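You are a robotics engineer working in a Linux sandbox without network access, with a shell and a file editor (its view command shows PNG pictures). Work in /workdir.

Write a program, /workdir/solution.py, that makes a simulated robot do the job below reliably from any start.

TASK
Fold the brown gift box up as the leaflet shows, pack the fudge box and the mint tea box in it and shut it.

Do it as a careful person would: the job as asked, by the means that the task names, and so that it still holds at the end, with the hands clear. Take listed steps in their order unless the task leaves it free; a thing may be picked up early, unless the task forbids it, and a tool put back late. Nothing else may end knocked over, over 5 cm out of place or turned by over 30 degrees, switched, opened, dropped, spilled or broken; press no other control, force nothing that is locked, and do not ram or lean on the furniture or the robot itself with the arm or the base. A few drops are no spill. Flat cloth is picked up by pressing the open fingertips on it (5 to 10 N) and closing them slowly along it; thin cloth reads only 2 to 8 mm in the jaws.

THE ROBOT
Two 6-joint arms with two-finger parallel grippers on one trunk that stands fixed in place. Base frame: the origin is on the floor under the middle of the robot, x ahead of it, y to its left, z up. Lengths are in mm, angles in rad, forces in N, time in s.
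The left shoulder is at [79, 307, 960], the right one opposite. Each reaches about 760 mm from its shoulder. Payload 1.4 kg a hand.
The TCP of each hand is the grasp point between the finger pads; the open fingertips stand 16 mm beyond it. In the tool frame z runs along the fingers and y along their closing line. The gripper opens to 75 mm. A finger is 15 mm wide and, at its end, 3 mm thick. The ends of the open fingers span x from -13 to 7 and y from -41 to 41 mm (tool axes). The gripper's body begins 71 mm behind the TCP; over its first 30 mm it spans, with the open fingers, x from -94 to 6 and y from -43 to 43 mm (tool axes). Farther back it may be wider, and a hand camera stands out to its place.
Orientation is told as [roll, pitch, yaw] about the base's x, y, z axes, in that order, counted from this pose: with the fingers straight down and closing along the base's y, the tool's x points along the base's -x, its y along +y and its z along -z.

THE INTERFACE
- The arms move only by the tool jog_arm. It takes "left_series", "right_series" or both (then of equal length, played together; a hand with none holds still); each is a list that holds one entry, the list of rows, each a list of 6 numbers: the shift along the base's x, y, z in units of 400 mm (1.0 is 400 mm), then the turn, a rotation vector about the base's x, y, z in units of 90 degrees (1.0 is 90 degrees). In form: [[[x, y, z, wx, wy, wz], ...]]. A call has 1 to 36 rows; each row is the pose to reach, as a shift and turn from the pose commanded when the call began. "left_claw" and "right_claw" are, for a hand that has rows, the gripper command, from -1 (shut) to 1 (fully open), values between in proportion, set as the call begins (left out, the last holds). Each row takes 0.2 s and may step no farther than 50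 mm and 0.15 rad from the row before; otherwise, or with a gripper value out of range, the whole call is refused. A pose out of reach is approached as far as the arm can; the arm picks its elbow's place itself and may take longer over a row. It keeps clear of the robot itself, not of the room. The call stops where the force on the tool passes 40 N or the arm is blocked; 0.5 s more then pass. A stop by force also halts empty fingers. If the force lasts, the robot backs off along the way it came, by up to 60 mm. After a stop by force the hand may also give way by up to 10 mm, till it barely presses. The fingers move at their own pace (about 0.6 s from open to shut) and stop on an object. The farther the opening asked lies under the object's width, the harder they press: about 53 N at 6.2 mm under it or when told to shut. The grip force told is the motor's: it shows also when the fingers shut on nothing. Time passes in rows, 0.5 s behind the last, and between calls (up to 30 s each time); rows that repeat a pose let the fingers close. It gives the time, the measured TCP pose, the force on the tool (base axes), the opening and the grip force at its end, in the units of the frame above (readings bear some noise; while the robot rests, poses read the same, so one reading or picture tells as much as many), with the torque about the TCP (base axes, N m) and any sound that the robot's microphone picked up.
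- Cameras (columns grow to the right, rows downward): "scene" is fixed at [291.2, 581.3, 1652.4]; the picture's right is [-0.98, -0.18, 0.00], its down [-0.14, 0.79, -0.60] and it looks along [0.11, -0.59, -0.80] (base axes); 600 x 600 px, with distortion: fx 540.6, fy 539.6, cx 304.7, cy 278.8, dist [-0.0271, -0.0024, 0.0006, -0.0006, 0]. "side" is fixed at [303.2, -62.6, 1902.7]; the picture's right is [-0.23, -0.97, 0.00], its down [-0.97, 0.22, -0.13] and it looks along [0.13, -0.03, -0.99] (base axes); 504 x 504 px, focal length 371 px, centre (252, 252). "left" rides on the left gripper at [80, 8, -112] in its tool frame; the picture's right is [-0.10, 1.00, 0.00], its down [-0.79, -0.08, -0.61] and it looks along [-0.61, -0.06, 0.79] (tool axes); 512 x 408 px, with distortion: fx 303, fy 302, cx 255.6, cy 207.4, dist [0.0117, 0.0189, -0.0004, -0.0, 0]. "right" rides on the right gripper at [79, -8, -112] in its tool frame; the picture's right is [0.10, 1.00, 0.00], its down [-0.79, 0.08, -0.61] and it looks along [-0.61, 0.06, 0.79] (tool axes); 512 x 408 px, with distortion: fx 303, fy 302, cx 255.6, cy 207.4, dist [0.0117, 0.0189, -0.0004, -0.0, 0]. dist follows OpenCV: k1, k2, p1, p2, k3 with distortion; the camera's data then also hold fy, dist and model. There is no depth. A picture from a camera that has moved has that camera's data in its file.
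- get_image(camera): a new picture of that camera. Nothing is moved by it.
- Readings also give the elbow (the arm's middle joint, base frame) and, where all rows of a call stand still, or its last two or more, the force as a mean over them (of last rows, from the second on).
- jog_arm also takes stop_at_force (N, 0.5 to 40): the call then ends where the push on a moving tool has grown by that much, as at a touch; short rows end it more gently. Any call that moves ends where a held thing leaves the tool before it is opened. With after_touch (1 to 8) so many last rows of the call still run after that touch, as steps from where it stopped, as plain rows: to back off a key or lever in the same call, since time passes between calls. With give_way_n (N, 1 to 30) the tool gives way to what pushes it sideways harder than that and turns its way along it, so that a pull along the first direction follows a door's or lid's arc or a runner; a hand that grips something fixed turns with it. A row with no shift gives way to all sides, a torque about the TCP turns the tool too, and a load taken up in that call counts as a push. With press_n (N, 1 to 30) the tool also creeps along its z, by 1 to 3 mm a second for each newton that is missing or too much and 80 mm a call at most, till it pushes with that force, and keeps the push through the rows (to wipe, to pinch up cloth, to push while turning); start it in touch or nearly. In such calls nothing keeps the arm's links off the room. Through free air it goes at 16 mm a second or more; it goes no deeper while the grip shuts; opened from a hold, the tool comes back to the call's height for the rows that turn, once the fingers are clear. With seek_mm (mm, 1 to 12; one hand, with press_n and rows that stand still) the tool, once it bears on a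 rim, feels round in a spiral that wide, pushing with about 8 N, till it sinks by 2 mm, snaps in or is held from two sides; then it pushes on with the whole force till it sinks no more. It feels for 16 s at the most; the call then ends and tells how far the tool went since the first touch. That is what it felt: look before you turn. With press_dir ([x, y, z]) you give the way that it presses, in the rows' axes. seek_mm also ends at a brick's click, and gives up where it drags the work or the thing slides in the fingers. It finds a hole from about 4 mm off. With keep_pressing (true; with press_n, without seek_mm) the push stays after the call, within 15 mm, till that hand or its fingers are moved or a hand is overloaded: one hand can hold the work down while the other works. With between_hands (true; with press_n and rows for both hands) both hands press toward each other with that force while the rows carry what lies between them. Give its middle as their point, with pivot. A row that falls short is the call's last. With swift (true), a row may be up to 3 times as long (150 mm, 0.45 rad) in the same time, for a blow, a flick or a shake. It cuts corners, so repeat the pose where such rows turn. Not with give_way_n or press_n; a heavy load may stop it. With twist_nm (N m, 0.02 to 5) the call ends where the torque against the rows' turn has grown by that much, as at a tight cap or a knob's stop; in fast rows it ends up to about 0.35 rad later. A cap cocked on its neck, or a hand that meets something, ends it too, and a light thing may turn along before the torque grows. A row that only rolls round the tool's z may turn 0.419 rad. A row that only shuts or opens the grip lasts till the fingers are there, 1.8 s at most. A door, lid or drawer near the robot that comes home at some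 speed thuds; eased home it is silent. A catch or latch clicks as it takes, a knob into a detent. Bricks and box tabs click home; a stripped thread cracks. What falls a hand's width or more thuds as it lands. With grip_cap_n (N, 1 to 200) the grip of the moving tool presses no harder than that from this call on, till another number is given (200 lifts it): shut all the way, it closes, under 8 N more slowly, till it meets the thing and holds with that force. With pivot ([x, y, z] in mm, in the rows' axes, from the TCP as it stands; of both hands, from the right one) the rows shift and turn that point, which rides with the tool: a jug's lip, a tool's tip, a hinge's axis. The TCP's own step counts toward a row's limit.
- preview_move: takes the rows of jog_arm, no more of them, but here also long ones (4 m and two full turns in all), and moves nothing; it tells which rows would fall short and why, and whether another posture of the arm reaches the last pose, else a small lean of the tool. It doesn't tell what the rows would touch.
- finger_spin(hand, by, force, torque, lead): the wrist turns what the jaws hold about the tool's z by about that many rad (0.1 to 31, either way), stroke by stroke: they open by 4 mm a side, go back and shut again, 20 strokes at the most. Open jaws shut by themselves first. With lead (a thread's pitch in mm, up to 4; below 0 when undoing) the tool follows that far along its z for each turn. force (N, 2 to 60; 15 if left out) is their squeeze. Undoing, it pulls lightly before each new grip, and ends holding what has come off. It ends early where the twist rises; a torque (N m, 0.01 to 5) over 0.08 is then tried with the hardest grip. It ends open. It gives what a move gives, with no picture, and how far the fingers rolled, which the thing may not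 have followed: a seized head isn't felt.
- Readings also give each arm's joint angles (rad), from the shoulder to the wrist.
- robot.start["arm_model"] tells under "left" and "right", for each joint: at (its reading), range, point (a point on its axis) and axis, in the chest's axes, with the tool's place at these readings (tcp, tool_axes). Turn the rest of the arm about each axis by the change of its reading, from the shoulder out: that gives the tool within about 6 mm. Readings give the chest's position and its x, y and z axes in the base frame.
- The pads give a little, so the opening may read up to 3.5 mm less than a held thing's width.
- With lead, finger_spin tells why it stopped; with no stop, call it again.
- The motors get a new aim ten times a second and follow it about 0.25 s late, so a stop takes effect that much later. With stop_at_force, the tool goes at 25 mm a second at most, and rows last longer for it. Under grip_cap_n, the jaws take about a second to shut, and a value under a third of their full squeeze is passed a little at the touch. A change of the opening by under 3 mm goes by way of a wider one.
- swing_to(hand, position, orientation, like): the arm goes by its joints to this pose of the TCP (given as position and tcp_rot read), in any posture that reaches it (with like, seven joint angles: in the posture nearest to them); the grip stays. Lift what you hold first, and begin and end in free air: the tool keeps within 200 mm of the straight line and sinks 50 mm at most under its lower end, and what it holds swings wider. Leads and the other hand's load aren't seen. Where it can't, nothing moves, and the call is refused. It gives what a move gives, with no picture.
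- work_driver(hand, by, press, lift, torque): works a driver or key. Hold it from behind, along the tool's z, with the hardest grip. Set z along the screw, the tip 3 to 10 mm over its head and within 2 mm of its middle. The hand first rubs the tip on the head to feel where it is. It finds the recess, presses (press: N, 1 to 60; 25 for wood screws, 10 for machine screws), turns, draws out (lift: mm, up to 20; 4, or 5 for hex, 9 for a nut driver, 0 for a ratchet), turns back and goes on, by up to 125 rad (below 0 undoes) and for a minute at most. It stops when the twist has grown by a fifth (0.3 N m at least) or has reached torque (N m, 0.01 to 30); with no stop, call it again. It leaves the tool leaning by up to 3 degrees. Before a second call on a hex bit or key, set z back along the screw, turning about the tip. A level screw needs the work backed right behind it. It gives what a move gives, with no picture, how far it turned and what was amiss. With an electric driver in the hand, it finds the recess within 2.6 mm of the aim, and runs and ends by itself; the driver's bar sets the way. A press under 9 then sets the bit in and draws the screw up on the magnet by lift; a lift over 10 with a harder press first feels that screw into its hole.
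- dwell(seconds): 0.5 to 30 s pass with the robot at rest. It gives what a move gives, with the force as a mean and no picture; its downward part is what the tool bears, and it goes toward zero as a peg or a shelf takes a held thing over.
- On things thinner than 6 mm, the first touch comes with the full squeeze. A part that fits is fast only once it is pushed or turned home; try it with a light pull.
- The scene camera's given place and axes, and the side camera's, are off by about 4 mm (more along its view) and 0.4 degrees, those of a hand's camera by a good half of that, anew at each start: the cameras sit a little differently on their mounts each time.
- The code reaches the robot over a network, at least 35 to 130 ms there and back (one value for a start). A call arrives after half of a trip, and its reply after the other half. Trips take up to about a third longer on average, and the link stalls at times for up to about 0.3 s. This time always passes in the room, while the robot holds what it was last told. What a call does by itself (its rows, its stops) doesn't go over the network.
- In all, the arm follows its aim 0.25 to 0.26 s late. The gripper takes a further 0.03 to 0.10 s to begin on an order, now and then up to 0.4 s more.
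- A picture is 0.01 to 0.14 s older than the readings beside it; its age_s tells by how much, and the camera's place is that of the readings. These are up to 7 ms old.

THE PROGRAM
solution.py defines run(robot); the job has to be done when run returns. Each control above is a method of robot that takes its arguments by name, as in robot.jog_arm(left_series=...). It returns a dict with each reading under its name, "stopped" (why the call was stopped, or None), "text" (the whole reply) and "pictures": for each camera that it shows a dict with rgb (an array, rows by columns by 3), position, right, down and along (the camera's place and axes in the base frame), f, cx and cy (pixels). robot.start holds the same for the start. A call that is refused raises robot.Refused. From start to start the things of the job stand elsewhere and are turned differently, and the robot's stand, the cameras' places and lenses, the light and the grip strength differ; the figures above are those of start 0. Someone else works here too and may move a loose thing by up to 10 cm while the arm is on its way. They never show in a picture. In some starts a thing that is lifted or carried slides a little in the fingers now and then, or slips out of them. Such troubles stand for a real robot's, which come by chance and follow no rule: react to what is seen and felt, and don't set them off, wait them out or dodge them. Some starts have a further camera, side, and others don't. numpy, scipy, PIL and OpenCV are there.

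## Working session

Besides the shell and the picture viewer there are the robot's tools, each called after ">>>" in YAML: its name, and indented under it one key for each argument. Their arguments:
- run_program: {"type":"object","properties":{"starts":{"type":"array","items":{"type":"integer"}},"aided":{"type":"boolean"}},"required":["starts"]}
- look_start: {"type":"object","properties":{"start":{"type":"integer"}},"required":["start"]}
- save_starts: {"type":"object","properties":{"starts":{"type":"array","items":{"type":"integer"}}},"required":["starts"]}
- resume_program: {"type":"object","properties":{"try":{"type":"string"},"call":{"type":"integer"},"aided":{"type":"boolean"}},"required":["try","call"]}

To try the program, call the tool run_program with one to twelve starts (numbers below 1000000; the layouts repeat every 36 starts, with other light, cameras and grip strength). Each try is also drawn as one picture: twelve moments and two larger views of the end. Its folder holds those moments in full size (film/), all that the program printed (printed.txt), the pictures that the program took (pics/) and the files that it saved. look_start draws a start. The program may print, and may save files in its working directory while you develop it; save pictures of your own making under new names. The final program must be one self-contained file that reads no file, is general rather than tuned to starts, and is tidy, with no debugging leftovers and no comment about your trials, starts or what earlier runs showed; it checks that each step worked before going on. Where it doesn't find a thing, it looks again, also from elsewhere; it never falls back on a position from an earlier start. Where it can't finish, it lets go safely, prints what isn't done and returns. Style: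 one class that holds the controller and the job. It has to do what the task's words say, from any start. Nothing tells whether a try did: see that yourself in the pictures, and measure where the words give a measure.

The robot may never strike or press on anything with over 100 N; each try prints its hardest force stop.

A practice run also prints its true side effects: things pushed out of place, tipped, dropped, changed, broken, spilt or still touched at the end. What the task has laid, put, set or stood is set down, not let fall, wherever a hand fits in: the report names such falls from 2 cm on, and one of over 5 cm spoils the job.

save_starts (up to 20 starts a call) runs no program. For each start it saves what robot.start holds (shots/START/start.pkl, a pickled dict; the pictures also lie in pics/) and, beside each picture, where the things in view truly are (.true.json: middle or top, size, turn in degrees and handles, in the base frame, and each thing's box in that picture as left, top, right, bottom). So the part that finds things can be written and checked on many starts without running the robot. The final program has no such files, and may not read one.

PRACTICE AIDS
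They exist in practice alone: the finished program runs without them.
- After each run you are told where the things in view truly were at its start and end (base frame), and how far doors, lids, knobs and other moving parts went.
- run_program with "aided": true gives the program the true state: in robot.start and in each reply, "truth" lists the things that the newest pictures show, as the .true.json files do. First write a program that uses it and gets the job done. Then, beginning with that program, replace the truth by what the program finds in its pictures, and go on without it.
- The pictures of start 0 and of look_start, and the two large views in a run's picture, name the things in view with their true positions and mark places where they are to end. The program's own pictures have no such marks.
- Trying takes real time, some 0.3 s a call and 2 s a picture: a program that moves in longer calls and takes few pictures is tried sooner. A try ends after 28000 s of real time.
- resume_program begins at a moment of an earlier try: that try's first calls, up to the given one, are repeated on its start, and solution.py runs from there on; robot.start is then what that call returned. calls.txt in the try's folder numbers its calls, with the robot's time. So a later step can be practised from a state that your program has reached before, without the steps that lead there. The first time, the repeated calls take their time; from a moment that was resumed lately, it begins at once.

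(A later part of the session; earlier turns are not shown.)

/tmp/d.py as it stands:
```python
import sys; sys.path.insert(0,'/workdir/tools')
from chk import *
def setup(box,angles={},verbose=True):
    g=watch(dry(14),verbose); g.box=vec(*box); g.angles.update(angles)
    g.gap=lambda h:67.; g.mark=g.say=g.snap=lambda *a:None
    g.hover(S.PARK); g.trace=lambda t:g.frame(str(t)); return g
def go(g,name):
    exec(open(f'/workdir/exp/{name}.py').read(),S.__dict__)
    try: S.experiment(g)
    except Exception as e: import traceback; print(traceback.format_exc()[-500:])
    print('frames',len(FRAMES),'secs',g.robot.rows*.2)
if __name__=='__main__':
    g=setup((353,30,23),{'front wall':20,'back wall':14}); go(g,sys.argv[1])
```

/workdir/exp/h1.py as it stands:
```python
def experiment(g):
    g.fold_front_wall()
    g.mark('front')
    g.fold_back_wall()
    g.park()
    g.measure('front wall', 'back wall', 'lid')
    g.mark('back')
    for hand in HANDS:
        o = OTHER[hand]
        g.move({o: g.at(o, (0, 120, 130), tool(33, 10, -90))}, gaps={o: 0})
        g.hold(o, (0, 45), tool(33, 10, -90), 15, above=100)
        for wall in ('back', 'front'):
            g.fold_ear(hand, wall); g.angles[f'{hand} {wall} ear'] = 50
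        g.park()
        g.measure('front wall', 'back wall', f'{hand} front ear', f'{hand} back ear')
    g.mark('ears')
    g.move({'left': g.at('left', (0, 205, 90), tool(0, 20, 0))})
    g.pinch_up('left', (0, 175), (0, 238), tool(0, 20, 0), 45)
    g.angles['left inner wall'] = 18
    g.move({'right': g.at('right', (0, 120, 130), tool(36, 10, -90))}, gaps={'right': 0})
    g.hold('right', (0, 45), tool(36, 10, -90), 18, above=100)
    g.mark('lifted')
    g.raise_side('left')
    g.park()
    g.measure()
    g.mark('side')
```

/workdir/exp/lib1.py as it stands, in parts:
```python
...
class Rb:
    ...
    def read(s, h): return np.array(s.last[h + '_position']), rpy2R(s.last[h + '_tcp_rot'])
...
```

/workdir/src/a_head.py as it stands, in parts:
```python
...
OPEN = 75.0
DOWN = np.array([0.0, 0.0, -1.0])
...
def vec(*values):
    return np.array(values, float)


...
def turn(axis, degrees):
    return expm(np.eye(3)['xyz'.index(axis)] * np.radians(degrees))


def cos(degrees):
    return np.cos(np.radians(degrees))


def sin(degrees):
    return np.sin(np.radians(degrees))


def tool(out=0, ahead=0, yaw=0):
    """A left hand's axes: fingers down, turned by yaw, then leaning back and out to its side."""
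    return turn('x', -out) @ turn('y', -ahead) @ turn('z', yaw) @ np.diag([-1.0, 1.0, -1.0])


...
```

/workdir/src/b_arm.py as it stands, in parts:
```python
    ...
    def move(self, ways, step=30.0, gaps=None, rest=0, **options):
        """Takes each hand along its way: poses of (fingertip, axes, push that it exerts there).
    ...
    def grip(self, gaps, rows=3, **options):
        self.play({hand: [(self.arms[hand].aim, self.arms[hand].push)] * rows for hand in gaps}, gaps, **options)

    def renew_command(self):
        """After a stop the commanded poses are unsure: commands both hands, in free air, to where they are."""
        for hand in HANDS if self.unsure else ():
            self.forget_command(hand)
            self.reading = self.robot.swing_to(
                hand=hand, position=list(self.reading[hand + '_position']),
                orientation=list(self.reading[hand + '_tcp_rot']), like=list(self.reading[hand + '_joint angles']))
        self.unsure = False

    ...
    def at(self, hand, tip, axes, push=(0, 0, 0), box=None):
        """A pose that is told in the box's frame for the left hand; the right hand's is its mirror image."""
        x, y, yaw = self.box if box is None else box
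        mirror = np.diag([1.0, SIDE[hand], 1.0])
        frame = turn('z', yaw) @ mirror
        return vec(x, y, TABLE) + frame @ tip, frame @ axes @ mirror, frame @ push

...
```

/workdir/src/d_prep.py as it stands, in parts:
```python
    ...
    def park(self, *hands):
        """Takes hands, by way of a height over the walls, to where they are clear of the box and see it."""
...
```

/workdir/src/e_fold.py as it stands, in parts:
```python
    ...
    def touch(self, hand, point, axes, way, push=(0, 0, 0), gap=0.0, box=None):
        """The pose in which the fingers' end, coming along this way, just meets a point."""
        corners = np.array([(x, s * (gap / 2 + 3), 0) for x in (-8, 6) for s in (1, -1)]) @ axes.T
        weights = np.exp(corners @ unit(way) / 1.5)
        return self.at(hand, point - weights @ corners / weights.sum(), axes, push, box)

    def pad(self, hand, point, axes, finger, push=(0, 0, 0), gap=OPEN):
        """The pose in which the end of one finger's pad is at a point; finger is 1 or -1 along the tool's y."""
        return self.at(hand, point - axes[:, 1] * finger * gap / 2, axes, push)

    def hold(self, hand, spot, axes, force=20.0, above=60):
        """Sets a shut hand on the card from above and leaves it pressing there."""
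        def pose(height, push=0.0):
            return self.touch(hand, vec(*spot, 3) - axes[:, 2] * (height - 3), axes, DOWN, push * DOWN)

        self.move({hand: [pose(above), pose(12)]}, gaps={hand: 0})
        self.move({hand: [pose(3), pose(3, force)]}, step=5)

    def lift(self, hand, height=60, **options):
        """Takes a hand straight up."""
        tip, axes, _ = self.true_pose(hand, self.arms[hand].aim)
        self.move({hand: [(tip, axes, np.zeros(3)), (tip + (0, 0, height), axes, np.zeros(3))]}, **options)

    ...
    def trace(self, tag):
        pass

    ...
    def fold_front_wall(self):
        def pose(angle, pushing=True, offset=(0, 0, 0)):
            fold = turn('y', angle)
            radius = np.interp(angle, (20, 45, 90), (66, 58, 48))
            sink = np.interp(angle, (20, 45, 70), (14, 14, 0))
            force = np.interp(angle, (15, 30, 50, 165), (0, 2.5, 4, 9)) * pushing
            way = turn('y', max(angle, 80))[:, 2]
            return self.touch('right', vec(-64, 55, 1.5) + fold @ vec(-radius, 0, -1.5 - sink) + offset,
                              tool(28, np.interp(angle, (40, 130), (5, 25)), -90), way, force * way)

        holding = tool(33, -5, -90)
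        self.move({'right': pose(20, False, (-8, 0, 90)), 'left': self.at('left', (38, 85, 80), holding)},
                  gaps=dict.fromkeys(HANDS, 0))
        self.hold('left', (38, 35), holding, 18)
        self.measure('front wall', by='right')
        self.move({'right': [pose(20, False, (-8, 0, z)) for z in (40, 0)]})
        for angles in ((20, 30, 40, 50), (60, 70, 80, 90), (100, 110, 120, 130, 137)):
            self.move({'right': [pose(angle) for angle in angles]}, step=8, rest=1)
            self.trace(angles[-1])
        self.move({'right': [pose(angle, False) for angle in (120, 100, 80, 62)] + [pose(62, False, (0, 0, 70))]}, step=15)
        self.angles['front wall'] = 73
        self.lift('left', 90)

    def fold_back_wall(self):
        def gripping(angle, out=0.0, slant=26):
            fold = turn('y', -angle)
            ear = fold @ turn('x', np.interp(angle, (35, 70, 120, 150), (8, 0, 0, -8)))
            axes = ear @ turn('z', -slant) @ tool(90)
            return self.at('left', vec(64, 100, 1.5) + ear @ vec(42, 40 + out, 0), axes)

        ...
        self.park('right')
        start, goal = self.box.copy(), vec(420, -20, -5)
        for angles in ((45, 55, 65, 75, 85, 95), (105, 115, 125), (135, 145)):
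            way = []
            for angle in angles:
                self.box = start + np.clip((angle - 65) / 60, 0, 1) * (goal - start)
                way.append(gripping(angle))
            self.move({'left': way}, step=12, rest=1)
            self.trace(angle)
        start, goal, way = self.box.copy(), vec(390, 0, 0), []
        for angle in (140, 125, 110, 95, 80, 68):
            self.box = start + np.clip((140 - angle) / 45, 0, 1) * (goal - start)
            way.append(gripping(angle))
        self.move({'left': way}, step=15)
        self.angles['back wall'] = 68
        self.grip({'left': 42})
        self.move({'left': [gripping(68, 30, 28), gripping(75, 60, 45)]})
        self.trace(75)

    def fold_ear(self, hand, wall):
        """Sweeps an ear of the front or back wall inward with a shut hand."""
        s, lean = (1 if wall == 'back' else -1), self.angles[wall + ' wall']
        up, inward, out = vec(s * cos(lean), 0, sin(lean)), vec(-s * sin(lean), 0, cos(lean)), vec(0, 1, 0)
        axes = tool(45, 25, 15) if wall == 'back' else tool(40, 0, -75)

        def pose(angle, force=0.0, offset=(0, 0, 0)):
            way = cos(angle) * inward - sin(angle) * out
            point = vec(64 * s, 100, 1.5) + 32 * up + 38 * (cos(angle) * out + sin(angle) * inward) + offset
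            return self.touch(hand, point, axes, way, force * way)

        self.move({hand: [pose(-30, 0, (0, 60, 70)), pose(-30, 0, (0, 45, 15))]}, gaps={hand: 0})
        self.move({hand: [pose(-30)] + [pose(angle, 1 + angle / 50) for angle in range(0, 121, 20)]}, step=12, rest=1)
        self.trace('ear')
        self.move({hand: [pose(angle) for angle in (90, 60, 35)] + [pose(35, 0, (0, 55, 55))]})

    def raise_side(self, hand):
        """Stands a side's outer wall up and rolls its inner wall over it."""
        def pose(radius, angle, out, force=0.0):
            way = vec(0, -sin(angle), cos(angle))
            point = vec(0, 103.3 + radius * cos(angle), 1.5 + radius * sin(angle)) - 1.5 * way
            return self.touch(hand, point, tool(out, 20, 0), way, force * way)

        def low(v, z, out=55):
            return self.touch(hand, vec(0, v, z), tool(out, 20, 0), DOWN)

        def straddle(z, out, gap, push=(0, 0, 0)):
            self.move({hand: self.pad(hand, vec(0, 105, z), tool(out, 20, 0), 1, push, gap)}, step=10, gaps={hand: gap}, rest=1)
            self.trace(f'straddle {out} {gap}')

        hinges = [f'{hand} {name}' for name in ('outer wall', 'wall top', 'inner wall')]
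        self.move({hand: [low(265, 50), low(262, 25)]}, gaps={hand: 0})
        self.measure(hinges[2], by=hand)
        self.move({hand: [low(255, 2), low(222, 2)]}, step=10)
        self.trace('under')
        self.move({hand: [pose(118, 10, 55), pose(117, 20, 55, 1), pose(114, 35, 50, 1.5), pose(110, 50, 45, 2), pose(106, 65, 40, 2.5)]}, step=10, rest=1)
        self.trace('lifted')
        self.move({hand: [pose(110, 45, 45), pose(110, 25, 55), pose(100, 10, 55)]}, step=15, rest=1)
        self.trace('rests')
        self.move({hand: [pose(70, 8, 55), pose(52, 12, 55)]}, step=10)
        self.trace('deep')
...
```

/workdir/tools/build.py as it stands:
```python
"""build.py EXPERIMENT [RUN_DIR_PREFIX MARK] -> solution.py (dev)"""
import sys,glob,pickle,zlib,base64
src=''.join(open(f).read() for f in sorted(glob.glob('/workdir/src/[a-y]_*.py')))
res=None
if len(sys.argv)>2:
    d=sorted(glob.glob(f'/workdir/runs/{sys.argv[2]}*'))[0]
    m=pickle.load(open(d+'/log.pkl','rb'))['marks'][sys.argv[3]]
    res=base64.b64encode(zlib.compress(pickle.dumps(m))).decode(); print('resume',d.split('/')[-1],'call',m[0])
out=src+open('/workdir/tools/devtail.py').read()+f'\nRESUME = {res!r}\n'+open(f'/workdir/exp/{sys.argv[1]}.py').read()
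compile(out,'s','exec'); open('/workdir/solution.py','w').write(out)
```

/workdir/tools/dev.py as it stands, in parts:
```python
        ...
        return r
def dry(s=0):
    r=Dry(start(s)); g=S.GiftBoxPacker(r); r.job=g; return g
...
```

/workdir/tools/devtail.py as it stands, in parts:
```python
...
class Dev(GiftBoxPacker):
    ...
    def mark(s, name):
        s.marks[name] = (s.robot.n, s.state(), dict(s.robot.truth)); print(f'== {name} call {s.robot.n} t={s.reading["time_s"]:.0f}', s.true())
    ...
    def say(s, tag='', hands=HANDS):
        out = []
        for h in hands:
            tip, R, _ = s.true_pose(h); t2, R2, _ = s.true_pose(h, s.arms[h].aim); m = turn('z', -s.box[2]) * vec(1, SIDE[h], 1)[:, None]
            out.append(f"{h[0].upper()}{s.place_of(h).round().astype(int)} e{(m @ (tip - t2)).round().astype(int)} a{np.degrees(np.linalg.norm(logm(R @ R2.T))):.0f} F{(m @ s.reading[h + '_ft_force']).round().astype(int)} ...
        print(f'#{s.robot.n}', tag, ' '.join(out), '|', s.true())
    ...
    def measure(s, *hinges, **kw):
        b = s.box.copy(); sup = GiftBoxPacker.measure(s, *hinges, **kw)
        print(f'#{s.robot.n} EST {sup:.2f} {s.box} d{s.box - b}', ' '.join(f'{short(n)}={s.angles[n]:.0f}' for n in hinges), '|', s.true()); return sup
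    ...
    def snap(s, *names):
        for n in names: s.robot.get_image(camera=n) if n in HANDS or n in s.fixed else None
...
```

>>> resume_program:
  try: "030_start14"
  call: 97
  aided: true

```text
start 14: the program ran to its end; ended at 314 s after 100 calls; force stops 0; side effects: none; picture: runs/031_start14/film.png
truly, at the start (base frame, mm): brown gift box middle [305.0, -44.0, 741.0], turned -75.0 degrees; fudge box middle [209.0, 333.0, 750.0], turned -4.0 degrees; brown gift box inside top [309.0, -43.0, 743.0], turned -75.0 degrees; mint tea box middle [247.0, -374.0, 750.0], turned 145.0 degrees; brown gift box left outer wall middle [268.0, 87.0, 741.0], turned to 0.0 degrees (shut 90.0, open 0.0); brown gift box left back ear middle [362.0, 105.0, 741.0], turned to 0.0 degrees (shut 90.0, open 0.0); brown gift box left wall top middle [259.0, 122.0, 741.0], turned to 0.0 degrees (shut 90.0, open 0.0); brown gift box left inner wall middle [249.0, 156.0, 741.0], turned to 0.0 degrees (shut 90.0, open 0.0); brown gift box back wall middle [398.0, -18.0, 741.0], turned to -0.0 degrees (shut 90.0, open 0.0); brown gift box left front ear middle [179.0, 55.0, 741.0], turned to -0.0 degrees (shut 90.0, open 0.0); brown gift box left lid wing middle [459.0, 119.0, 741.0], turned to 0.0 degrees (shut 90.0, open 0.0); brown gift box right front ear middle [247.0, -193.0, 741.0], turned to -0.0 degrees (shut 90.0, open 0.0); brown gift box right outer wall middle [341.0, -175.0, 741.0], turned to 0.0 degrees (shut 90.0, open 0.0); brown gift box right wall top middle [351.0, -210.0, 741.0], turned to 0.0 degrees (shut 90.0, open 0.0); brown gift box front wall middle [212.0, -70.0, 741.0], turned to 0.0 degrees (shut 90.0, open 0.0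); brown gift box lid middle [489.0, 7.0, 741.0], turned to -0.0 degrees (shut 90.0, open 0.0)
truly, at the end (base frame, mm): brown gift box middle [409.0, 0.0, 742.0], turned -84.0 degrees; fudge box middle [209.0, 333.0, 750.0], turned -4.0 degrees; brown gift box inside top [413.0, 0.0, 743.0], turned -84.0 degrees; mint tea box middle [247.0, -374.0, 750.0], turned 145.0 degrees; brown gift box right inner wall middle [431.0, -206.0, 742.0], turned to 0.2 degrees (shut 90.0, open 0.0); brown gift box left wall top middle [396.0, 122.0, 807.0], turned to -4.3 degrees (shut 90.0, open 0.0); brown gift box right wall top middle [428.0, -171.0, 742.0], turned to -0.0 degrees (shut 90.0, open 0.0); brown gift box left inner wall middle [399.0, 100.0, 832.0], turned to 68.3 degrees (shut 90.0, open 0.0); box leaflet middle [634.0, -363.0, 873.0], turned -97.0 degrees; brown gift box right front ear middle [361.0, -117.0, 782.0], turned to 67.6 degrees (shut 90.0, open 0.0); brown gift box left outer wall middle [397.0, 112.0, 773.0], turned to 73.2 degrees (shut 90.0, open 0.0); brown gift box right outer wall middle [424.0, -136.0, 742.0], turned to 0.0 degrees (shut 90.0, open 0.0); brown gift box left front ear middle [340.0, 95.0, 784.0], turned to 85.8 degrees (shut 90.0, open 0.0); brown gift box left back ear middle [466.0, 109.0, 784.0], turned to 84.1 degrees (shut 90.0, open 0.0); brown gift box left lid wing middle [555.0, 132.0, 828.0], turned to -0.2 degrees (shut 90.0, open 0.0); brown gift box right back ear middle [490.0, -105.0, 782.0], turned to 64.9 degrees (shut 90.0, open 0.0)
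truly, parts that move: brown gift box left outer wall turns from 90 (shut) to 0 (open) degrees: 0 at the start, -0.1 to 128 on the way, 73.2 at the end; brown gift box left back ear turns from 90 (shut) to 0 (open) degrees: 0 at the start, -9.5 to 151.2 on the way, 84.1 at the end; brown gift box left wall top turns from 90 (shut) to 0 (open) degrees: 0 at the start, -20.7 to 18.2 on the way, -4.3 at the end; brown gift box left inner wall turns from 90 (shut) to 0 (open) degrees: 0 at the start, 0 to 130.6 on the way, 68.3 at the end; brown gift box back wall turns from 90 (shut) to 0 (open) degrees: -0 at the start, -0.1 to 137.6 on the way, 38.5 at the end; brown gift box left front ear turns from 90 (shut) to 0 (open) degrees: -0 at the start, -6.4 to 156.3 on the way, 85.8 at the end; brown gift box left lid wing turns from 90 (shut) to 0 (open) degrees: 0 at the start, -0.3 to 0.2 on the way, -0.2 at the end; brown gift box right front ear turns from 90 (shut) to 0 (open) degrees: -0 at the start, -6.4 to 134.1 on the way, 67.6 at the end
s L[-11 202  11] e[-6  0 -3] a2 F[-1  1  1] g0.0 R[ 1 50  9] e[-1  5  2] a1 F[ 0  1 22] g0.1 | bawa=56 frwa=63 Lbaea=63 Lfrea=67 Linwa=20 Louwa=23 Rbaea=65 Rfrea=68 box[408, 0, 741]7/0
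#182 deep L[-14 164   5] e[-10   9  -3] a2 F[-3 10  6] g0.0 R[ 3 51  9] e[1 6 3] a1 F[ 0  3 22] g0.1 | bawa=56 frwa=63 Lbaea=63 Lfrea=67 Linwa=39 Louwa=13 Lwato=9 Rbaea=65 Rfrea=68 box[408, 0, 741]7/0
#183 55 L[ -4 127  46] e[-5 -8  7] a3 F[ 0  2 -1] g0.0 R[ 3 51  9] e[0 5 2] a1 F[-2  5 22] g0.1 | bawa=56 frwa=62 Lbaea=74 Lfrea=77 Linwa=14 Louwa=66 Rbaea=65 Rfrea=68 box[409, -1, 741]6/0
#184 92 L[ 5 96 61] e[  1 -10  10] a4 F[-1  4  1] g0.0 R[ 3 50  9] e[1 4 3] a1 F[ 0  6 22] g0.1 | bawa=56 frwa=62 Lbaea=106 Lfrea=110 Linwa=14 Louwa=99 Rbaea=65 Rfrea=68 box[409, -1, 741]6/0
#185 straddle 40 54 L[ 0 79 69] e[ 0 -5  4] a1 F[1 2 0] g53.8 R[ 3 50  9] e[1 4 3] a1 F[-1  7 22] g0.1 | bawa=51 frwa=57 Lbaea=128 Lfrea=136 Linwa=30 Louwa=109 Lwato=8 Rbaea=65 Rfrea=68 box[409, -1, 741]6/0
#186 straddle 25 50 L[ 0 63 68] e[  0 -19  12] a5 F[-2  2  1] g50.4 R[ 3 50  9] e[1 4 3] a1 F[-3  6 23] g0.1 | bawa=48 frwa=55 Lbaea=129 Lfrea=138 Linwa=42 Louwa=111 Lwato=13 Rbaea=65 Rfrea=68 box[409, -1, 741]6/0
#187 straddle 8 40 L[ 0 57 58] e[  0 -28  13] a7 F[-3  1  6] g40.0 R[ 3 51  9] e[1 5 3] a1 F[-3  5 22] g0.1 | bawa=42 frwa=46 Lbaea=148 Lfrea=156 Linwa=52 Louwa=121 Lwato=16 Rbaea=65 Rfrea=68 box[409, -1, 741]6/0
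#188 straddle 0 28 L[ 2 61 49] e[  2 -30  13] a7 F[-3  2  8] g28.7 R[ 3 50  9] e[0 4 2] a1 F[-3  5 24] g0.1 | bawa=37 frwa=39 Lbaea=151 Lfrea=154 Linwa=80 Louwa=126 Lwato=18 Rbaea=65 Rfrea=68 box[409, -1, 741]6/0
#189 straddle 0 18 L[ 2 63 50] e[  2 -33  16] a6 F[-2 -1 15] g21.0 R[ 4 50  9] e[1 4 3] a1 F[-2  5 24] g0.1 | bawa=36 frwa=37 Lbaea=149 Lfrea=151 Linwa=111 Louwa=126 Rbaea=65 Rfrea=68 box[409, -1, 741]6/0
#190 shut L[ 4 61 58] e[  4 -35  24] a7 F[-4  1 17] g6.7 R[ 3 50  9] e[1 5 2] a1 F[-2  6 24] g0.1 | bawa=33 frwa=34 Lbaea=148 Lfrea=150 Linwa=131 Louwa=128 Lwato=-21 Rbaea=65 Rfrea=68 box[409, -1, 741]6/0
#192 free L[  3  90 105] e[ 3 -6  1] a2 F[ 0  0 -1] g39.7 R[ 3 50  9] e[1 5 3] a1 F[-2  1 22] g0.1 | bawa=38 frwa=51 Lbaea=85 Lfrea=89 Linwa=71 Louwa=82 Lwato=-4 Rbaea=65 Rfrea=68 box[409, -1, 741]6/0
#197 EST 0.34 [413.8   3.    4.6] d[ 6.5 -1.  -1.9]  | bawa=38 frwa=51 Lbaea=84 Lfrea=86 Linwa=68 Louwa=73 Lwato=-4 Rbaea=65 Rfrea=68 box[409, 0, 742]6/0
== side call 197 t=313 bawa=38 frwa=51 Lbaea=84 Lfrea=86 Linwa=68 Louwa=73 Lwato=-4 Rbaea=65 Rfrea=68 box[409, 0, 742]6/0
```

```bash
cd /workdir && cat runs/031_start14/printed.txt | head -32 | cut -c1-230
```

```text
#104 EST 0.78 [352.3  31.7  22.2] d[-2.1 -0.7 -0.7] frwa=32 | bawa=13 frwa=32 Lbaea=5 box[354, 28, 741]23/0
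#106 50 L[40 33  9] e[1 3 3] a1 F[ 3  3 23] g0.0 R[-101   56   38] e[12 -2  3] a3 F[-2 -1 -3] g0.1 | bawa=14 frwa=62 Lbaea=5 box[354, 28, 742]23/0
#107 90 L[40 34  8] e[0 4 2] a1 F[ 3  2 21] g0.0 R[-66  57  49] e[3 2 1] a1 F[-4  0  0] g0.1 | bawa=14 frwa=94 Lbaea=5 box[354, 28, 742]23/0
#108 137 L[40 34  8] e[0 4 2] a1 F[ 3  1 22] g0.0 R[-32  55  37] e[-1  5 -1] a1 F[-7  1  7] g0.1 | bawa=14 frwa=138 Lbaea=5 Lfrea=-6 Rfrea=-6 box[354, 28, 741]23/0
== front call 110 t=156 bawa=14 frwa=71 Lbaea=5 box[356, 28, 756]23/13
#118 EST 0.83 [353.   32.4  22.4] d[0.7 0.7 0.1] bawa=13 Lbaea=5 | bawa=14 frwa=71 Lbaea=5 box[354, 28, 741]23/0
#119 14 L[ 96 134  23] e[-4  4 -1] a1 F[3 3 0] g44.3 R[14 44  9] e[-1  3  3] a1 F[-2  1 15] g0.1 | bawa=14 frwa=71 Lbaea=5 box[355, 28, 741]23/0
#120 35 L[ 87 139  26] e[-8  0 -4] a3 F[ 2 -1  0] g2.3 R[14 43  9] e[-1  2  3] a1 F[ 0 -1 13] g0.1 | bawa=33 frwa=71 Lbaea=7 box[352, 29, 741]25/0
#122 95 L[ 48 140  42] e[-12   0  -2] a4 F[-2  1  2] g2.3 R[-56 319 191] e[-2  5  1] a0 F[-1  0 -2] g0.1 | bawa=89 frwa=70 Lbaea=-10 Louwa=2 box[391, -1, 749]19/3
#123 125 L[ 36 140  35] e[-4  0 -1] a2 F[-2 -1  3] g2.3 R[-14 300 191] e[0 5 1] a0 F[-1  0 -1] g0.1 | bawa=122 frwa=70 Lbaea=-2 Louwa=2 box[412, -17, 749]-5/3
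#124 145 L[ 27 138  35] e[-5 -2  6] a3 F[-1  2  6] g2.4 R[-14 300 192] e[0 5 2] a0 F[ 0  0 -2] g0.1 | bawa=138 frwa=70 Lbaea=-2 box[402, -13, 746]-10/3
#127 75 L[ 74 195  44] e[-1 -5  2] a2 F[ 4  1 -1] g42.3 R[ -9 318 193] e[1 5 3] a0 F[-1  0 -1] g0.1 | bawa=65 frwa=70 box[406, -4, 741]7/0
#132 EST 0.90 [405.6  -0.3   6.5] d[15.6 -0.3  6.5] frwa=68 bawa=65 li=0 | bawa=65 frwa=70 box[406, -4, 741]7/0
== back call 132 t=190 bawa=65 frwa=70 box[406, -4, 741]7/0
#137 ear L[50 80 47] e[ 2 -3  4] a1 F[-1  1  2] g0.1 R[ 1 43  9] e[0 3 3] a1 F[ 0  4 18] g0.1 | bawa=60 frwa=70 Lbaea=124 box[406, -4, 741]7/0
#140 ear L[-54  80  40] e[-9 -7  2] a3 F[0 2 2] g0.1 R[ 1 43  9] e[0 3 3] a1 F[-2  4 18] g0.1 | bawa=58 frwa=66 Lbaea=63 Lfrea=132 box[406, -3, 741]7/0
#146 EST 0.89 [404.3   0.4   6.5] d[-1.3  0.7 -0. ] frwa=66 bawa=57 Lfrea=132 Lbaea=65 | bawa=58 frwa=66 Lbaea=63 Lfrea=67 box[406, -3, 741]7/0
#151 ear L[ 3 42 10] e[2 2 4] a0 F[-2  4 20] g0.1 R[54 79 47] e[ 0 -4  2] a1 F[-1  1  0] g0.1 | bawa=59 frwa=66 Lbaea=63 Lfrea=67 Rbaea=129 box[407, -4, 741]7/0
#154 ear L[ 3 43 10] e[2 3 4] a1 F[-2  5 19] g0.1 R[-55  82  39] e[-8 -5  0] a2 F[2 1 0] g0.1 | bawa=57 frwa=64 Lbaea=63 Lfrea=67 Rbaea=65 Rfrea=134 box[407, -4, 741]7/0
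#160 EST 0.77 [405.8  -0.9   6.5] d[ 1.5 -1.3  0.1] frwa=64 bawa=57 Rfrea=82 Rbaea=65 | bawa=57 frwa=64 Lbaea=63 Lfrea=67 Rbaea=65 Rfrea=68 box[407, -4, 741]7/0
== ears call 160 t=256 bawa=57 frwa=64 Lbaea=63 Lfrea=67 Rbaea=65 Rfrea=68 box[407, -4, 741]7/0
#166 EST 0.78 [409.4  -1.2   6.4] d[ 3.6 -0.3 -0.1]  | bawa=57 frwa=64 Lbaea=63 Lfrea=67 Rbaea=65 Rfrea=68 box[407, -4, 741]7/0
#168 pinched L[ -2 208   5] e[-2  2  3] a0 F[-2  1 26] g68.7 R[-71 340 193] e[-3  2  3] a0 F[-1  0 -2] g0.1 | bawa=57 frwa=64 Lbaea=63 Lfrea=66 Rbaea=65 Rfrea=68 box[407, -1, 742]7/0
#169 rocked L[ -4 200  30] e[-4  6  3] a2 F[-1  5 25] g59.2 R[-70 340 193] e[-2  2  3] a0 F[1 0 0] g0.1 | bawa=56 frwa=65 Lbaea=54 Lfrea=56 Linwa=46 Rbaea=65 Rfrea=68 box[407, -1, 742]7/0
== lifted call 173 t=280 bawa=56 frwa=65 Lbaea=54 Lfrea=54 Linwa=18 Rbaea=65 Rfrea=68 box[408, 0, 741]7/0
#178 EST 0.76 [407.3   4.    6.5] d[-2.1  5.1  0.1] Linwa=16 | bawa=56 frwa=65 Lbaea=54 Lfrea=54 Linwa=18 Rbaea=65 Rfrea=68 box[408, 0, 741]7/0
#179 under L[ -4 221   3] e[-7 -1 -2] a1 F[ 0  1 -1] g0.0 R[ 1 51  8] e[-1  5  2] a1 F[-1  1 22] g0.1 | bawa=56 frwa=65 Lbaea=54 Lfrea=54 Linwa=19 Rbaea=65 Rfrea=68 box[408, 0, 741]7/0
#180 lifted L[  3 146 103] e[ 1 -6  8] a3 F[0 2 0] g0.0 R[ 2 49  9] e[-1  4  3] a1 F[-1  3 21] g0.1 | bawa=56 frwa=63 Lbaea=66 Lfrea=70 Linwa=34 Louwa=54 Lwato=8 Rbaea=65 Rfrea=68 box[408, 0, 741]7/0
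#181 rests L[-11 202  11] e[-6  0 -3] a2 F[-1  1  1] g0.0 R[ 1 50  9] e[-1  5  2] a1 F[ 0  1 22] g0.1 | bawa=56 frwa=63 Lbaea=63 Lfrea=67 Linwa=20 Louwa=23 Rbaea=65 Rfrea=68 box[408, 0, 741]7/0
#182 deep L[-14 164   5] e[-10   9  -3] a2 F[-3 10  6] g0.0 R[ 3 51  9] e[1 6 3] a1 F[ 0  3 22] g0.1 | bawa=56 frwa=63 Lbaea=63 Lfrea=67 Linwa=39 Louwa=13 Lwato=9 Rbaea=65 Rfrea=68 box[408, 0, 741]7/0
#183 55 L[ -4 127  46] e[-5 -8  7] a3 F[ 0  2 -1] g0.0 R[ 3 51  9] e[0 5 2] a1 F[-2  5 22] g0.1 | bawa=56 frwa=62 Lbaea=74 Lfrea=77 Linwa=14 Louwa=66 Rbaea=65 Rfrea=68 box[409, -1, 741]6/0
#184 92 L[ 5 96 61] e[  1 -10  10] a4 F[-1  4  1] g0.0 R[ 3 50  9] e[1 4 3] a1 F[ 0  6 22] g0.1 | bawa=56 frwa=62 Lbaea=106 Lfrea=110 Linwa=14 Louwa=99 Rbaea=65 Rfrea=68 box[409, -1, 741]6/0
```

View /workdir/runs/031_start14/film.png

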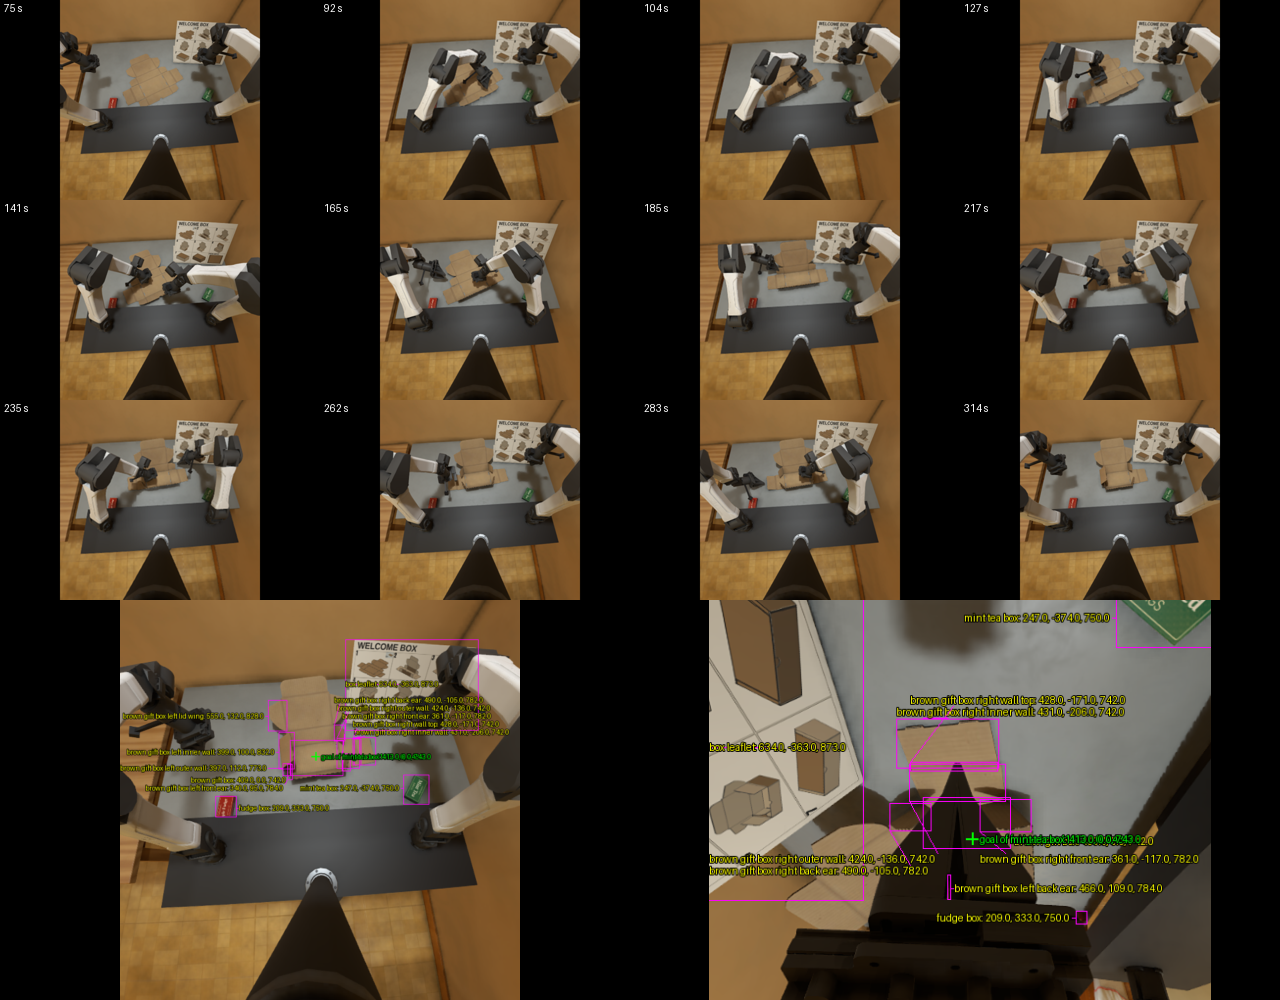

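```bash
cd /workdir
cat > exp/h2.py <<'E'
def experiment(g):
    def pose(angle, pushing=True, offset=(0, 0, 0)):
        fold = turn('y', angle)
        radius = np.interp(angle, (20, 45, 90), (66, 58, 48))
        force = np.interp(angle, (15, 30, 50, 165), (0, 2.5, 4, 8)) * pushing
        way = turn('y', max(angle, 80))[:, 2]
        return g.touch('right', vec(-64, 55, 1.5) + fold @ vec(-radius, 0, -1.5) + offset, tool(28, np.interp(angle, (40, 130), (5, 25)), -90), way, force * way)
    holding = tool(33, -5, -90)
    g.hold('left', (38, 35), holding, 18)
    g.move({'right': [pose(55, False, (0, 0, 50)), pose(55, False)]})
    for wait in (0.5, 4, 12, 30):
        g.move({'right': [pose(a) for a in (70, 85, 100, 110, 120, 130, 134)]}, step=10, rest=1)
        g.say('in', ['right'])
        g.reading = g.robot.dwell(seconds=wait)
        g.say(f'held {wait}', ['right'])
        g.move({'right': [pose(a, False) for a in (120, 100, 80, 55)]}, step=15)
        g.say('out', ['right'])
    for wait in (10, 30):
        g.reading = g.robot.dwell(seconds=wait); g.say(f'free {wait}', ['right'])
E
python3 tools/build.py h2 031 front
```

```text
resume 031_start14 call 110
```

>>> resume_program:
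  try: "031_start14"
  call: 110
  aided: true

```text
start 14: the program ran to its end; ended at 272 s after 17 calls; force stops 0; side effects: welcome box is still touched; welcome box front is still touched; picture: runs/032_start14/film.png
truly, at the start (base frame, mm): brown gift box middle [305.0, -44.0, 741.0], turned -75.0 degrees; fudge box middle [209.0, 333.0, 750.0], turned -4.0 degrees; brown gift box inside top [309.0, -43.0, 743.0], turned -75.0 degrees; mint tea box middle [247.0, -374.0, 750.0], turned 145.0 degrees; brown gift box left outer wall middle [268.0, 87.0, 741.0], turned to 0.0 degrees (shut 90.0, open 0.0); brown gift box left back ear middle [362.0, 105.0, 741.0], turned to 0.0 degrees (shut 90.0, open 0.0); brown gift box left wall top middle [259.0, 122.0, 741.0], turned to 0.0 degrees (shut 90.0, open 0.0); brown gift box left inner wall middle [249.0, 156.0, 741.0], turned to 0.0 degrees (shut 90.0, open 0.0); brown gift box back wall middle [398.0, -18.0, 741.0], turned to -0.0 degrees (shut 90.0, open 0.0); brown gift box left front ear middle [179.0, 55.0, 741.0], turned to -0.0 degrees (shut 90.0, open 0.0); brown gift box left lid wing middle [459.0, 119.0, 741.0], turned to 0.0 degrees (shut 90.0, open 0.0); brown gift box right front ear middle [247.0, -193.0, 741.0], turned to -0.0 degrees (shut 90.0, open 0.0); brown gift box right outer wall middle [341.0, -175.0, 741.0], turned to 0.0 degrees (shut 90.0, open 0.0); brown gift box right wall top middle [351.0, -210.0, 741.0], turned to 0.0 degrees (shut 90.0, open 0.0); brown gift box front wall middle [212.0, -70.0, 741.0], turned to 0.0 degrees (shut 90.0, open 0.0); brown gift box lid middle [489.0, 7.0, 741.0], turned to -0.0 degrees (shut 90.0, open 0.0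)
truly, at the end (base frame, mm): brown gift box middle [356.0, 24.0, 741.0], turned -66.0 degrees; fudge box middle [209.0, 333.0, 750.0], turned -4.0 degrees; brown gift box inside top [359.0, 26.0, 743.0], turned -66.0 degrees; mint tea box middle [247.0, -374.0, 750.0], turned 145.0 degrees; brown gift box front wall middle [280.0, -9.0, 767.0], turned to 53.6 degrees (shut 90.0, open 0.0); brown gift box back wall middle [443.0, 62.0, 749.0], turned to 14.1 degrees (shut 90.0, open 0.0); brown gift box right front ear middle [332.0, -127.0, 766.0], turned to -0.9 degrees (shut 90.0, open 0.0); brown gift box left back ear middle [390.0, 179.0, 752.0], turned to 5.2 degrees (shut 90.0, open 0.0); brown gift box left outer wall middle [301.0, 148.0, 742.0], turned to 0.2 degrees (shut 90.0, open 0.0); brown gift box left wall top middle [287.0, 181.0, 742.0], turned to 0.4 degrees (shut 90.0, open 0.0); brown gift box right outer wall middle [410.0, -101.0, 742.0], turned to 0.0 degrees (shut 90.0, open 0.0); brown gift box left front ear middle [228.0, 108.0, 766.0], turned to -0.9 degrees (shut 90.0, open 0.0); brown gift box lid middle [528.0, 99.0, 771.0], turned to -1.0 degrees (shut 90.0, open 0.0); brown gift box right wall top middle [425.0, -133.0, 742.0], turned to -0.2 degrees (shut 90.0, open 0.0); brown gift box left lid wing middle [482.0, 206.0, 772.0], turned to -0.2 degrees (shut 90.0, open 0.0); brown gift box left inner wall middle [273.0, 214.0, 742.0], turned to 0.1 degrees (shut 90.0, open 0.0)
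truly, parts that move: brown gift box left outer wall turns from 90 (shut) to 0 (open) degrees: 0 at the start, 0 to 0.3 on the way, 0.2 at the end; brown gift box left back ear turns from 90 (shut) to 0 (open) degrees: 0 at the start, 0 to 5.3 on the way, 5.2 at the end; brown gift box left wall top turns from 90 (shut) to 0 (open) degrees: 0 at the start, 0 to 0.5 on the way, 0.4 at the end; brown gift box left inner wall turns from 90 (shut) to 0 (open) degrees: 0 at the start, 0 to 0.2 on the way, 0.1 at the end; brown gift box back wall turns from 90 (shut) to 0 (open) degrees: -0 at the start, -0 to 14.1 on the way, 14.1 at the end; brown gift box left front ear turns from 90 (shut) to 0 (open) degrees: -0 at the start, -7 to -0 on the way, -0.9 at the end; brown gift box left lid wing turns from 90 (shut) to 0 (open) degrees: 0 at the start, -0.3 to 0 on the way, -0.2 at the end; brown gift box right front ear turns from 90 (shut) to 0 (open) degrees: -0 at the start, -7 to 0.1 on the way, -0.9 at the end
#114 in R[-23  53  45] e[11  3  6] a3 F[-5  1  5] g0.0 | bawa=14 frwa=138 Lbaea=5 Lfrea=-6 Rfrea=-6 box[356, 25, 741]24/0
#115 held 0.5 R[-22  53  46] e[12  3  7] a3 F[-5  1  5] g0.0 | bawa=14 frwa=138 Lbaea=5 Lfrea=-6 Rfrea=-6 box[356, 25, 741]24/0
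#116 out R[-98  59  45] e[2 1 1] a1 F[-1  0 -1] g0.0 | bawa=14 frwa=77 Lbaea=5 box[356, 25, 741]24/0
#117 in R[-18  52  49] e[15  2 10] a4 F[-5  1  5] g0.0 | bawa=14 frwa=138 Lbaea=5 Lfrea=-6 Rfrea=-6 box[356, 25, 741]24/0
#118 held 4 R[-19  52  48] e[15  2  9] a3 F[-5  1  4] g0.0 | bawa=14 frwa=138 Lbaea=5 Lfrea=-7 Rfrea=-7 box[356, 25, 741]24/0
#119 out R[-97  58  45] e[3 0 0] a1 F[-2 -1 -1] g0.0 | bawa=14 frwa=82 Lbaea=5 box[356, 25, 741]24/0
#120 in R[-19  57  42] e[15  7  4] a4 F[-1  0  1] g0.0 | bawa=14 frwa=82 Lbaea=5 box[356, 25, 741]24/0
#121 held 12 R[-18  56  42] e[15  7  4] a4 F[-1  1  1] g0.0 | bawa=14 frwa=82 Lbaea=5 box[356, 25, 741]24/0
#122 out R[-87  58  49] e[13  0  5] a3 F[ 0  0 -2] g0.0 | bawa=14 frwa=57 Lbaea=5 box[356, 25, 741]24/0
#123 in R[-19  55  41] e[14  5  3] a3 F[-2  1  1] g0.0 | bawa=14 frwa=65 Lbaea=5 box[356, 25, 741]24/0
#124 held 30 R[-16  55  43] e[17  5  4] a4 F[-1  1  0] g0.0 | bawa=14 frwa=65 Lbaea=5 box[356, 24, 741]24/0
#125 out R[-89  57  48] e[11  0  3] a3 F[ 1  0 -1] g0.0 | bawa=14 frwa=55 Lbaea=5 box[356, 24, 741]24/0
#126 free 10 R[-92  57  48] e[ 9 -1  4] a2 F[ 0  0 -1] g0.0 | bawa=14 frwa=53 Lbaea=5 box[356, 24, 741]24/0
#127 free 30 R[-92  57  49] e[ 8 -1  5] a2 F[ 1 -1  0] g0.0 | bawa=14 frwa=54 Lbaea=5 box[356, 24, 741]24/0
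```

```bash
cd /workdir
python3 - <<'E'
s=open('src/b_arm.py').read()
s=s.replace('''    def renew_command(self):''','''    def wait(self, seconds):
        self.reading = self.robot.dwell(seconds=seconds)

    def renew_command(self):''')
open('src/b_arm.py','w').write(s)
s=open('src/e_fold.py').read()
s=s.replace("radius = np.interp(angle, (20, 45, 90), (66, 58, 48))","radius = np.interp(angle, (20, 45, 90), (66, 58, 44))")
s=s.replace("""            self.trace(angles[-1])
        self.move({'right': [pose(angle, False) for angle in (120, 100, 80, 62)] + [pose(62, False, (0, 0, 70))]}, step=15)
        self.angles['front wall'] = 73""","""            self.trace(angles[-1])
        self.wait(25)
        self.move({'right': [pose(angle, False) for angle in (120, 100, 80, 70)] + [pose(70, False, (0, 0, 70))]}, step=15)
        self.angles['front wall'] = 87""")
s=s.replace("""            self.trace(angle)
        start, goal, way""","""            self.trace(angle)
        self.wait(25)
        start, goal, way""")
s=s.replace("(140, 125, 110, 95, 80, 68):","(140, 125, 110, 95, 86):").replace("self.angles['back wall'] = 68","self.angles['back wall'] = 86").replace("[gripping(68, 30, 28), gripping(75, 60, 45)]","[gripping(86, 30, 28), gripping(86, 60, 45)]")
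s=s[:s.index("    def fold_ear")]+'''    def fold_ear(self, hand, wall):
        """Sweeps an ear of the front or back wall inward with a shut hand, which must not pull that wall outward."""
        s, out = 1 if wall == 'back' else -1, vec(0, 1, 0)
        axes = tool(45, 25, 15) if wall == 'back' else tool(40, 0, -75)

        def pose(angle, force=0.0, offset=(0, 0, 0)):
            lean = self.angles[wall + ' wall'] + np.interp(angle, (0, 70), (0, 14))
            up, inward = vec(s * cos(lean), 0, sin(lean)), vec(-s * sin(lean), 0, cos(lean))
            way = cos(angle) * inward - sin(angle) * out
            point = vec(64 * s, 100, 1.5) + 36 * up + 36 * (cos(angle) * out + sin(angle) * inward) + offset
            return self.touch(hand, point, axes, way, force * way)

        self.move({hand: [pose(-30, 0, (0, 60, 70)), pose(-30, 0, (0, 45, 15))]}, gaps={hand: 0})
        self.move({hand: [pose(-30)] + [pose(angle, 1 + angle / 100) for angle in range(0, 121, 20)]}, step=12, rest=1)
        self.trace('ear')
        self.wait(4)
        self.move({hand: [pose(90), pose(75), pose(75, 0, (0, 30, 5)), pose(75, 0, (0, 70, 55))]})

    def side_point(self, outer, roll, reach):
        """A point on the inner wall's outside, and the way into the card there; roll is the turn from the outer wall."""
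        top, inner = outer + roll / 4, outer + roll
        way = vec(0, -sin(inner), cos(inner))
        return vec(0, 103.3 + 65 * cos(outer) + 6.7 * cos(top) + reach * cos(inner),
                   1.5 + 65 * sin(outer) + 6.7 * sin(top) + reach * sin(inner)) - 1.5 * way, way

    def raise_side(self, hand):
        """Stands a side's outer wall up."""
        def pose(radius, angle, out, force=0.0):
            way = vec(0, -sin(angle), cos(angle))
            point = vec(0, 103.3 + radius * cos(angle), 1.5 + radius * sin(angle)) - 1.5 * way
            return self.touch(hand, point, tool(out, 25, 0), way, force * way)

        def low(v, z, out=55):
            return self.touch(hand, vec(0, v, z), tool(out, 25, 0), DOWN)

        self.move({hand: [low(265, 50), low(262, 25)]}, gaps={hand: 0})
        self.measure(hand + ' inner wall', by=hand)
        self.move({hand: [low(255, 2), low(222, 2)]}, step=10)
        self.move({hand: [pose(118, 10, 55), pose(117, 20, 55, 1), pose(115, 35, 52, 1), pose(113, 50, 48, 1),
                          pose(111, 62, 45, 1), pose(109, 74, 42, 1)]}, step=12, rest=4)
        self.trace('lifted')
        self.move({hand: [pose(110, 50, 48), pose(110, 28, 55), pose(100, 14, 55), pose(76, 16, 55)]}, step=15, rest=1)
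        self.trace('deep')
        self.move({hand: [pose(74, angle, 58 - angle / 5, 0.5 + angle / 60) for angle in (25, 40, 55, 70, 85, 98)]}, step=10, rest=1)
        self.trace('up')
        self.wait(5)
        self.move({hand: [pose(74, angle, 58 - angle / 5) for angle in (80, 60, 45)] + [pose(115, 48, 40)]}, step=20)
        self.trace('rests')
        self.angles[hand + ' outer wall'] = 58

    def roll_side(self, hand):
        """Rolls the inner wall over with one finger while the other backs the outer wall, and squeezes it home."""
        def pose(outer, roll, out, gap, back=0.0):
            point, way = self.side_point(outer, roll, 47)
            return self.pad(hand, point - (back + np.interp(roll, (30, 100), (3, 0))) * way, tool(out, 25, 0), -1, gap=gap)

        def astride(out, press=0.0, height=27):
            rock = turn('x', -out)
            return self.at(hand, vec(0, 100, 1.5) + rock @ vec(0, 0, height), rock @ tool(0, 25, 0), press * DOWN)

        names = [f'{hand} {name}' for name in ('outer wall', 'inner wall')]
        self.measure(*names, by=hand)
        outer, roll = (self.angles[name] for name in names)
        self.move({hand: pose(outer, roll, 38, OPEN, 20)}, gaps={hand: OPEN})
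        self.move({hand: [pose(outer, roll, 38, OPEN), pose(90, max(roll, 35), 32, OPEN), pose(92, max(roll, 60), 30, OPEN)]}, step=10)
        self.trace('roll 60')
        for roll, out, gap in ((90, 26, 66), (120, 10, 50), (150, 0, 32), (170, 0, 17)):
            self.move({hand: [pose(90, roll - 12, out + 4, gap), pose(90, roll, out, gap)]}, step=8, gaps={hand: gap}, rest=1)
            self.trace(f'roll {roll}')
        self.move({hand: astride(0)}, gaps={hand: 0}, rest=4)
        self.trace('shut')
        for out, press in ((0, 8), (-8, 8), (8, 8), (0, 16)):
            self.move({hand: astride(out, press)}, step=4, rest=2)
            self.trace(f'rock {out} {press}')
        self.move({hand: astride(0)})
        self.grip({hand: 30}, rows=3)
        self.trace('open')
        self.lift(hand, 80)
        self.trace('free')
'''
open('src/e_fold.py','w').write(s)
s=open('exp/h1.py').read()
s=s.replace("= 50","= 70").replace("tool(0, 20, 0)","tool(0, 25, 0)").replace("""    g.park()
    g.measure()
    g.mark('side')""","""    g.mark('raised')
    g.roll_side('left')
    g.snap('left', 'right', 'scene')
    g.park()
    g.mark('side')""")
open('exp/h1.py','w').write(s)
s=open('tools/dev.py').read()
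s=s.replace("def dry(s=0):","    def dwell(s,seconds): s.rows+=seconds*5; return s.job.reading\ndef dry(s=0):")
open('tools/dev.py','w').write(s)
E
python3 /tmp/d.py h1; python3 tools/build.py h1 030 lift1
```

```text
call 1 hover<setup : joint 7 r4
call 6 fold_front_wall<experiment : r.f-/frwa
call 15 fold_back_wall<experiment : l.f+/Lbaea
call 16 fold_back_wall<experiment : l.f+/Lliwi
call 29 fold_ear<experiment : l.f+/Lbaea, l.f-/Lbaea
call 32 fold_ear<experiment : l.f+/Lfrea, l.f-/Lfrea
call 39 fold_ear<experiment : r.f+/Rbaea, r.f-/Rbaea
call 42 fold_ear<experiment : r.f-/Rfrea, r.f+/Rfrea
call 49 pinch_up<experiment : l.body/Lfrea
call 50 pinch_up<experiment : l.f-/Lfrea, l.f-/Lbaea, l.body/Lfrea
call 55 raise_side<experiment : l.f-/Linwa
call 56 raise_side<experiment : l.f+/Linwa, l.f-/Linwa
call 61 roll_side<experiment : l.f-/Linwa, l.f+/Linwa
call 62 roll_side<experiment : l.f+/Linwa, l.body/Linwa, l.f+/Lfrea
call 63 roll_side<experiment : l.f+/Linwa, l.body/Linwa, l.f+/Lfrea
call 64 roll_side<experiment : l.f+/Lfrea
call 65 roll_side<experiment : l.f+/Lfrea
call 66 roll_side<experiment : l.f+/Lfrea
call 67 roll_side<experiment : l.f+/Lfrea
call 68 roll_side<experiment : arms 27 j5/j5/aim
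call 69 roll_side<experiment : l.f+/Lfrea, l.body/Linwa, l.f+/Lbaea
call 70 roll_side<experiment : l.f+/Lfrea, l.body/Linwa
call 71 roll_side<experiment : l.f+/Lfrea
call 72 grip<roll_side : l.f+/Lfrea, l.f+/Lbaea
call 73 lift<roll_side : l.f+/Lfrea, l.f+/Lbaea
frames 31 secs 244.0
resume 030_start14 call 97
```

```bash
cd /workdir && sed -i "s/(-8, 8), (8, 8)/(-6, 8), (8, 8)/" src/e_fold.py && sed -i "s/(0, 238), tool(0, 25, 0), 45/(0, 238), tool(0, 18, 0), 42/" exp/h1.py && python3 /tmp/d.py h1 | grep pinch; python3 tools/build.py h1 030 lift1
```

```text
call 49 pinch_up<experiment : l.j5/li, l.j5/tufl, l.j5/Lliwi, l.f-/Lliwi, l.body/Lfrea, l.f+/Lliwi
call 50 pinch_up<experiment : l.f-/bawa, l.f-/li, l.f-/Lfrea, l.f-/Lbaea, l.f-/Lliwi, l.body/Lfrea, l.j5/li, l.j5/tufl, l.j5/Lliwi
resume 030_start14 call 97
```

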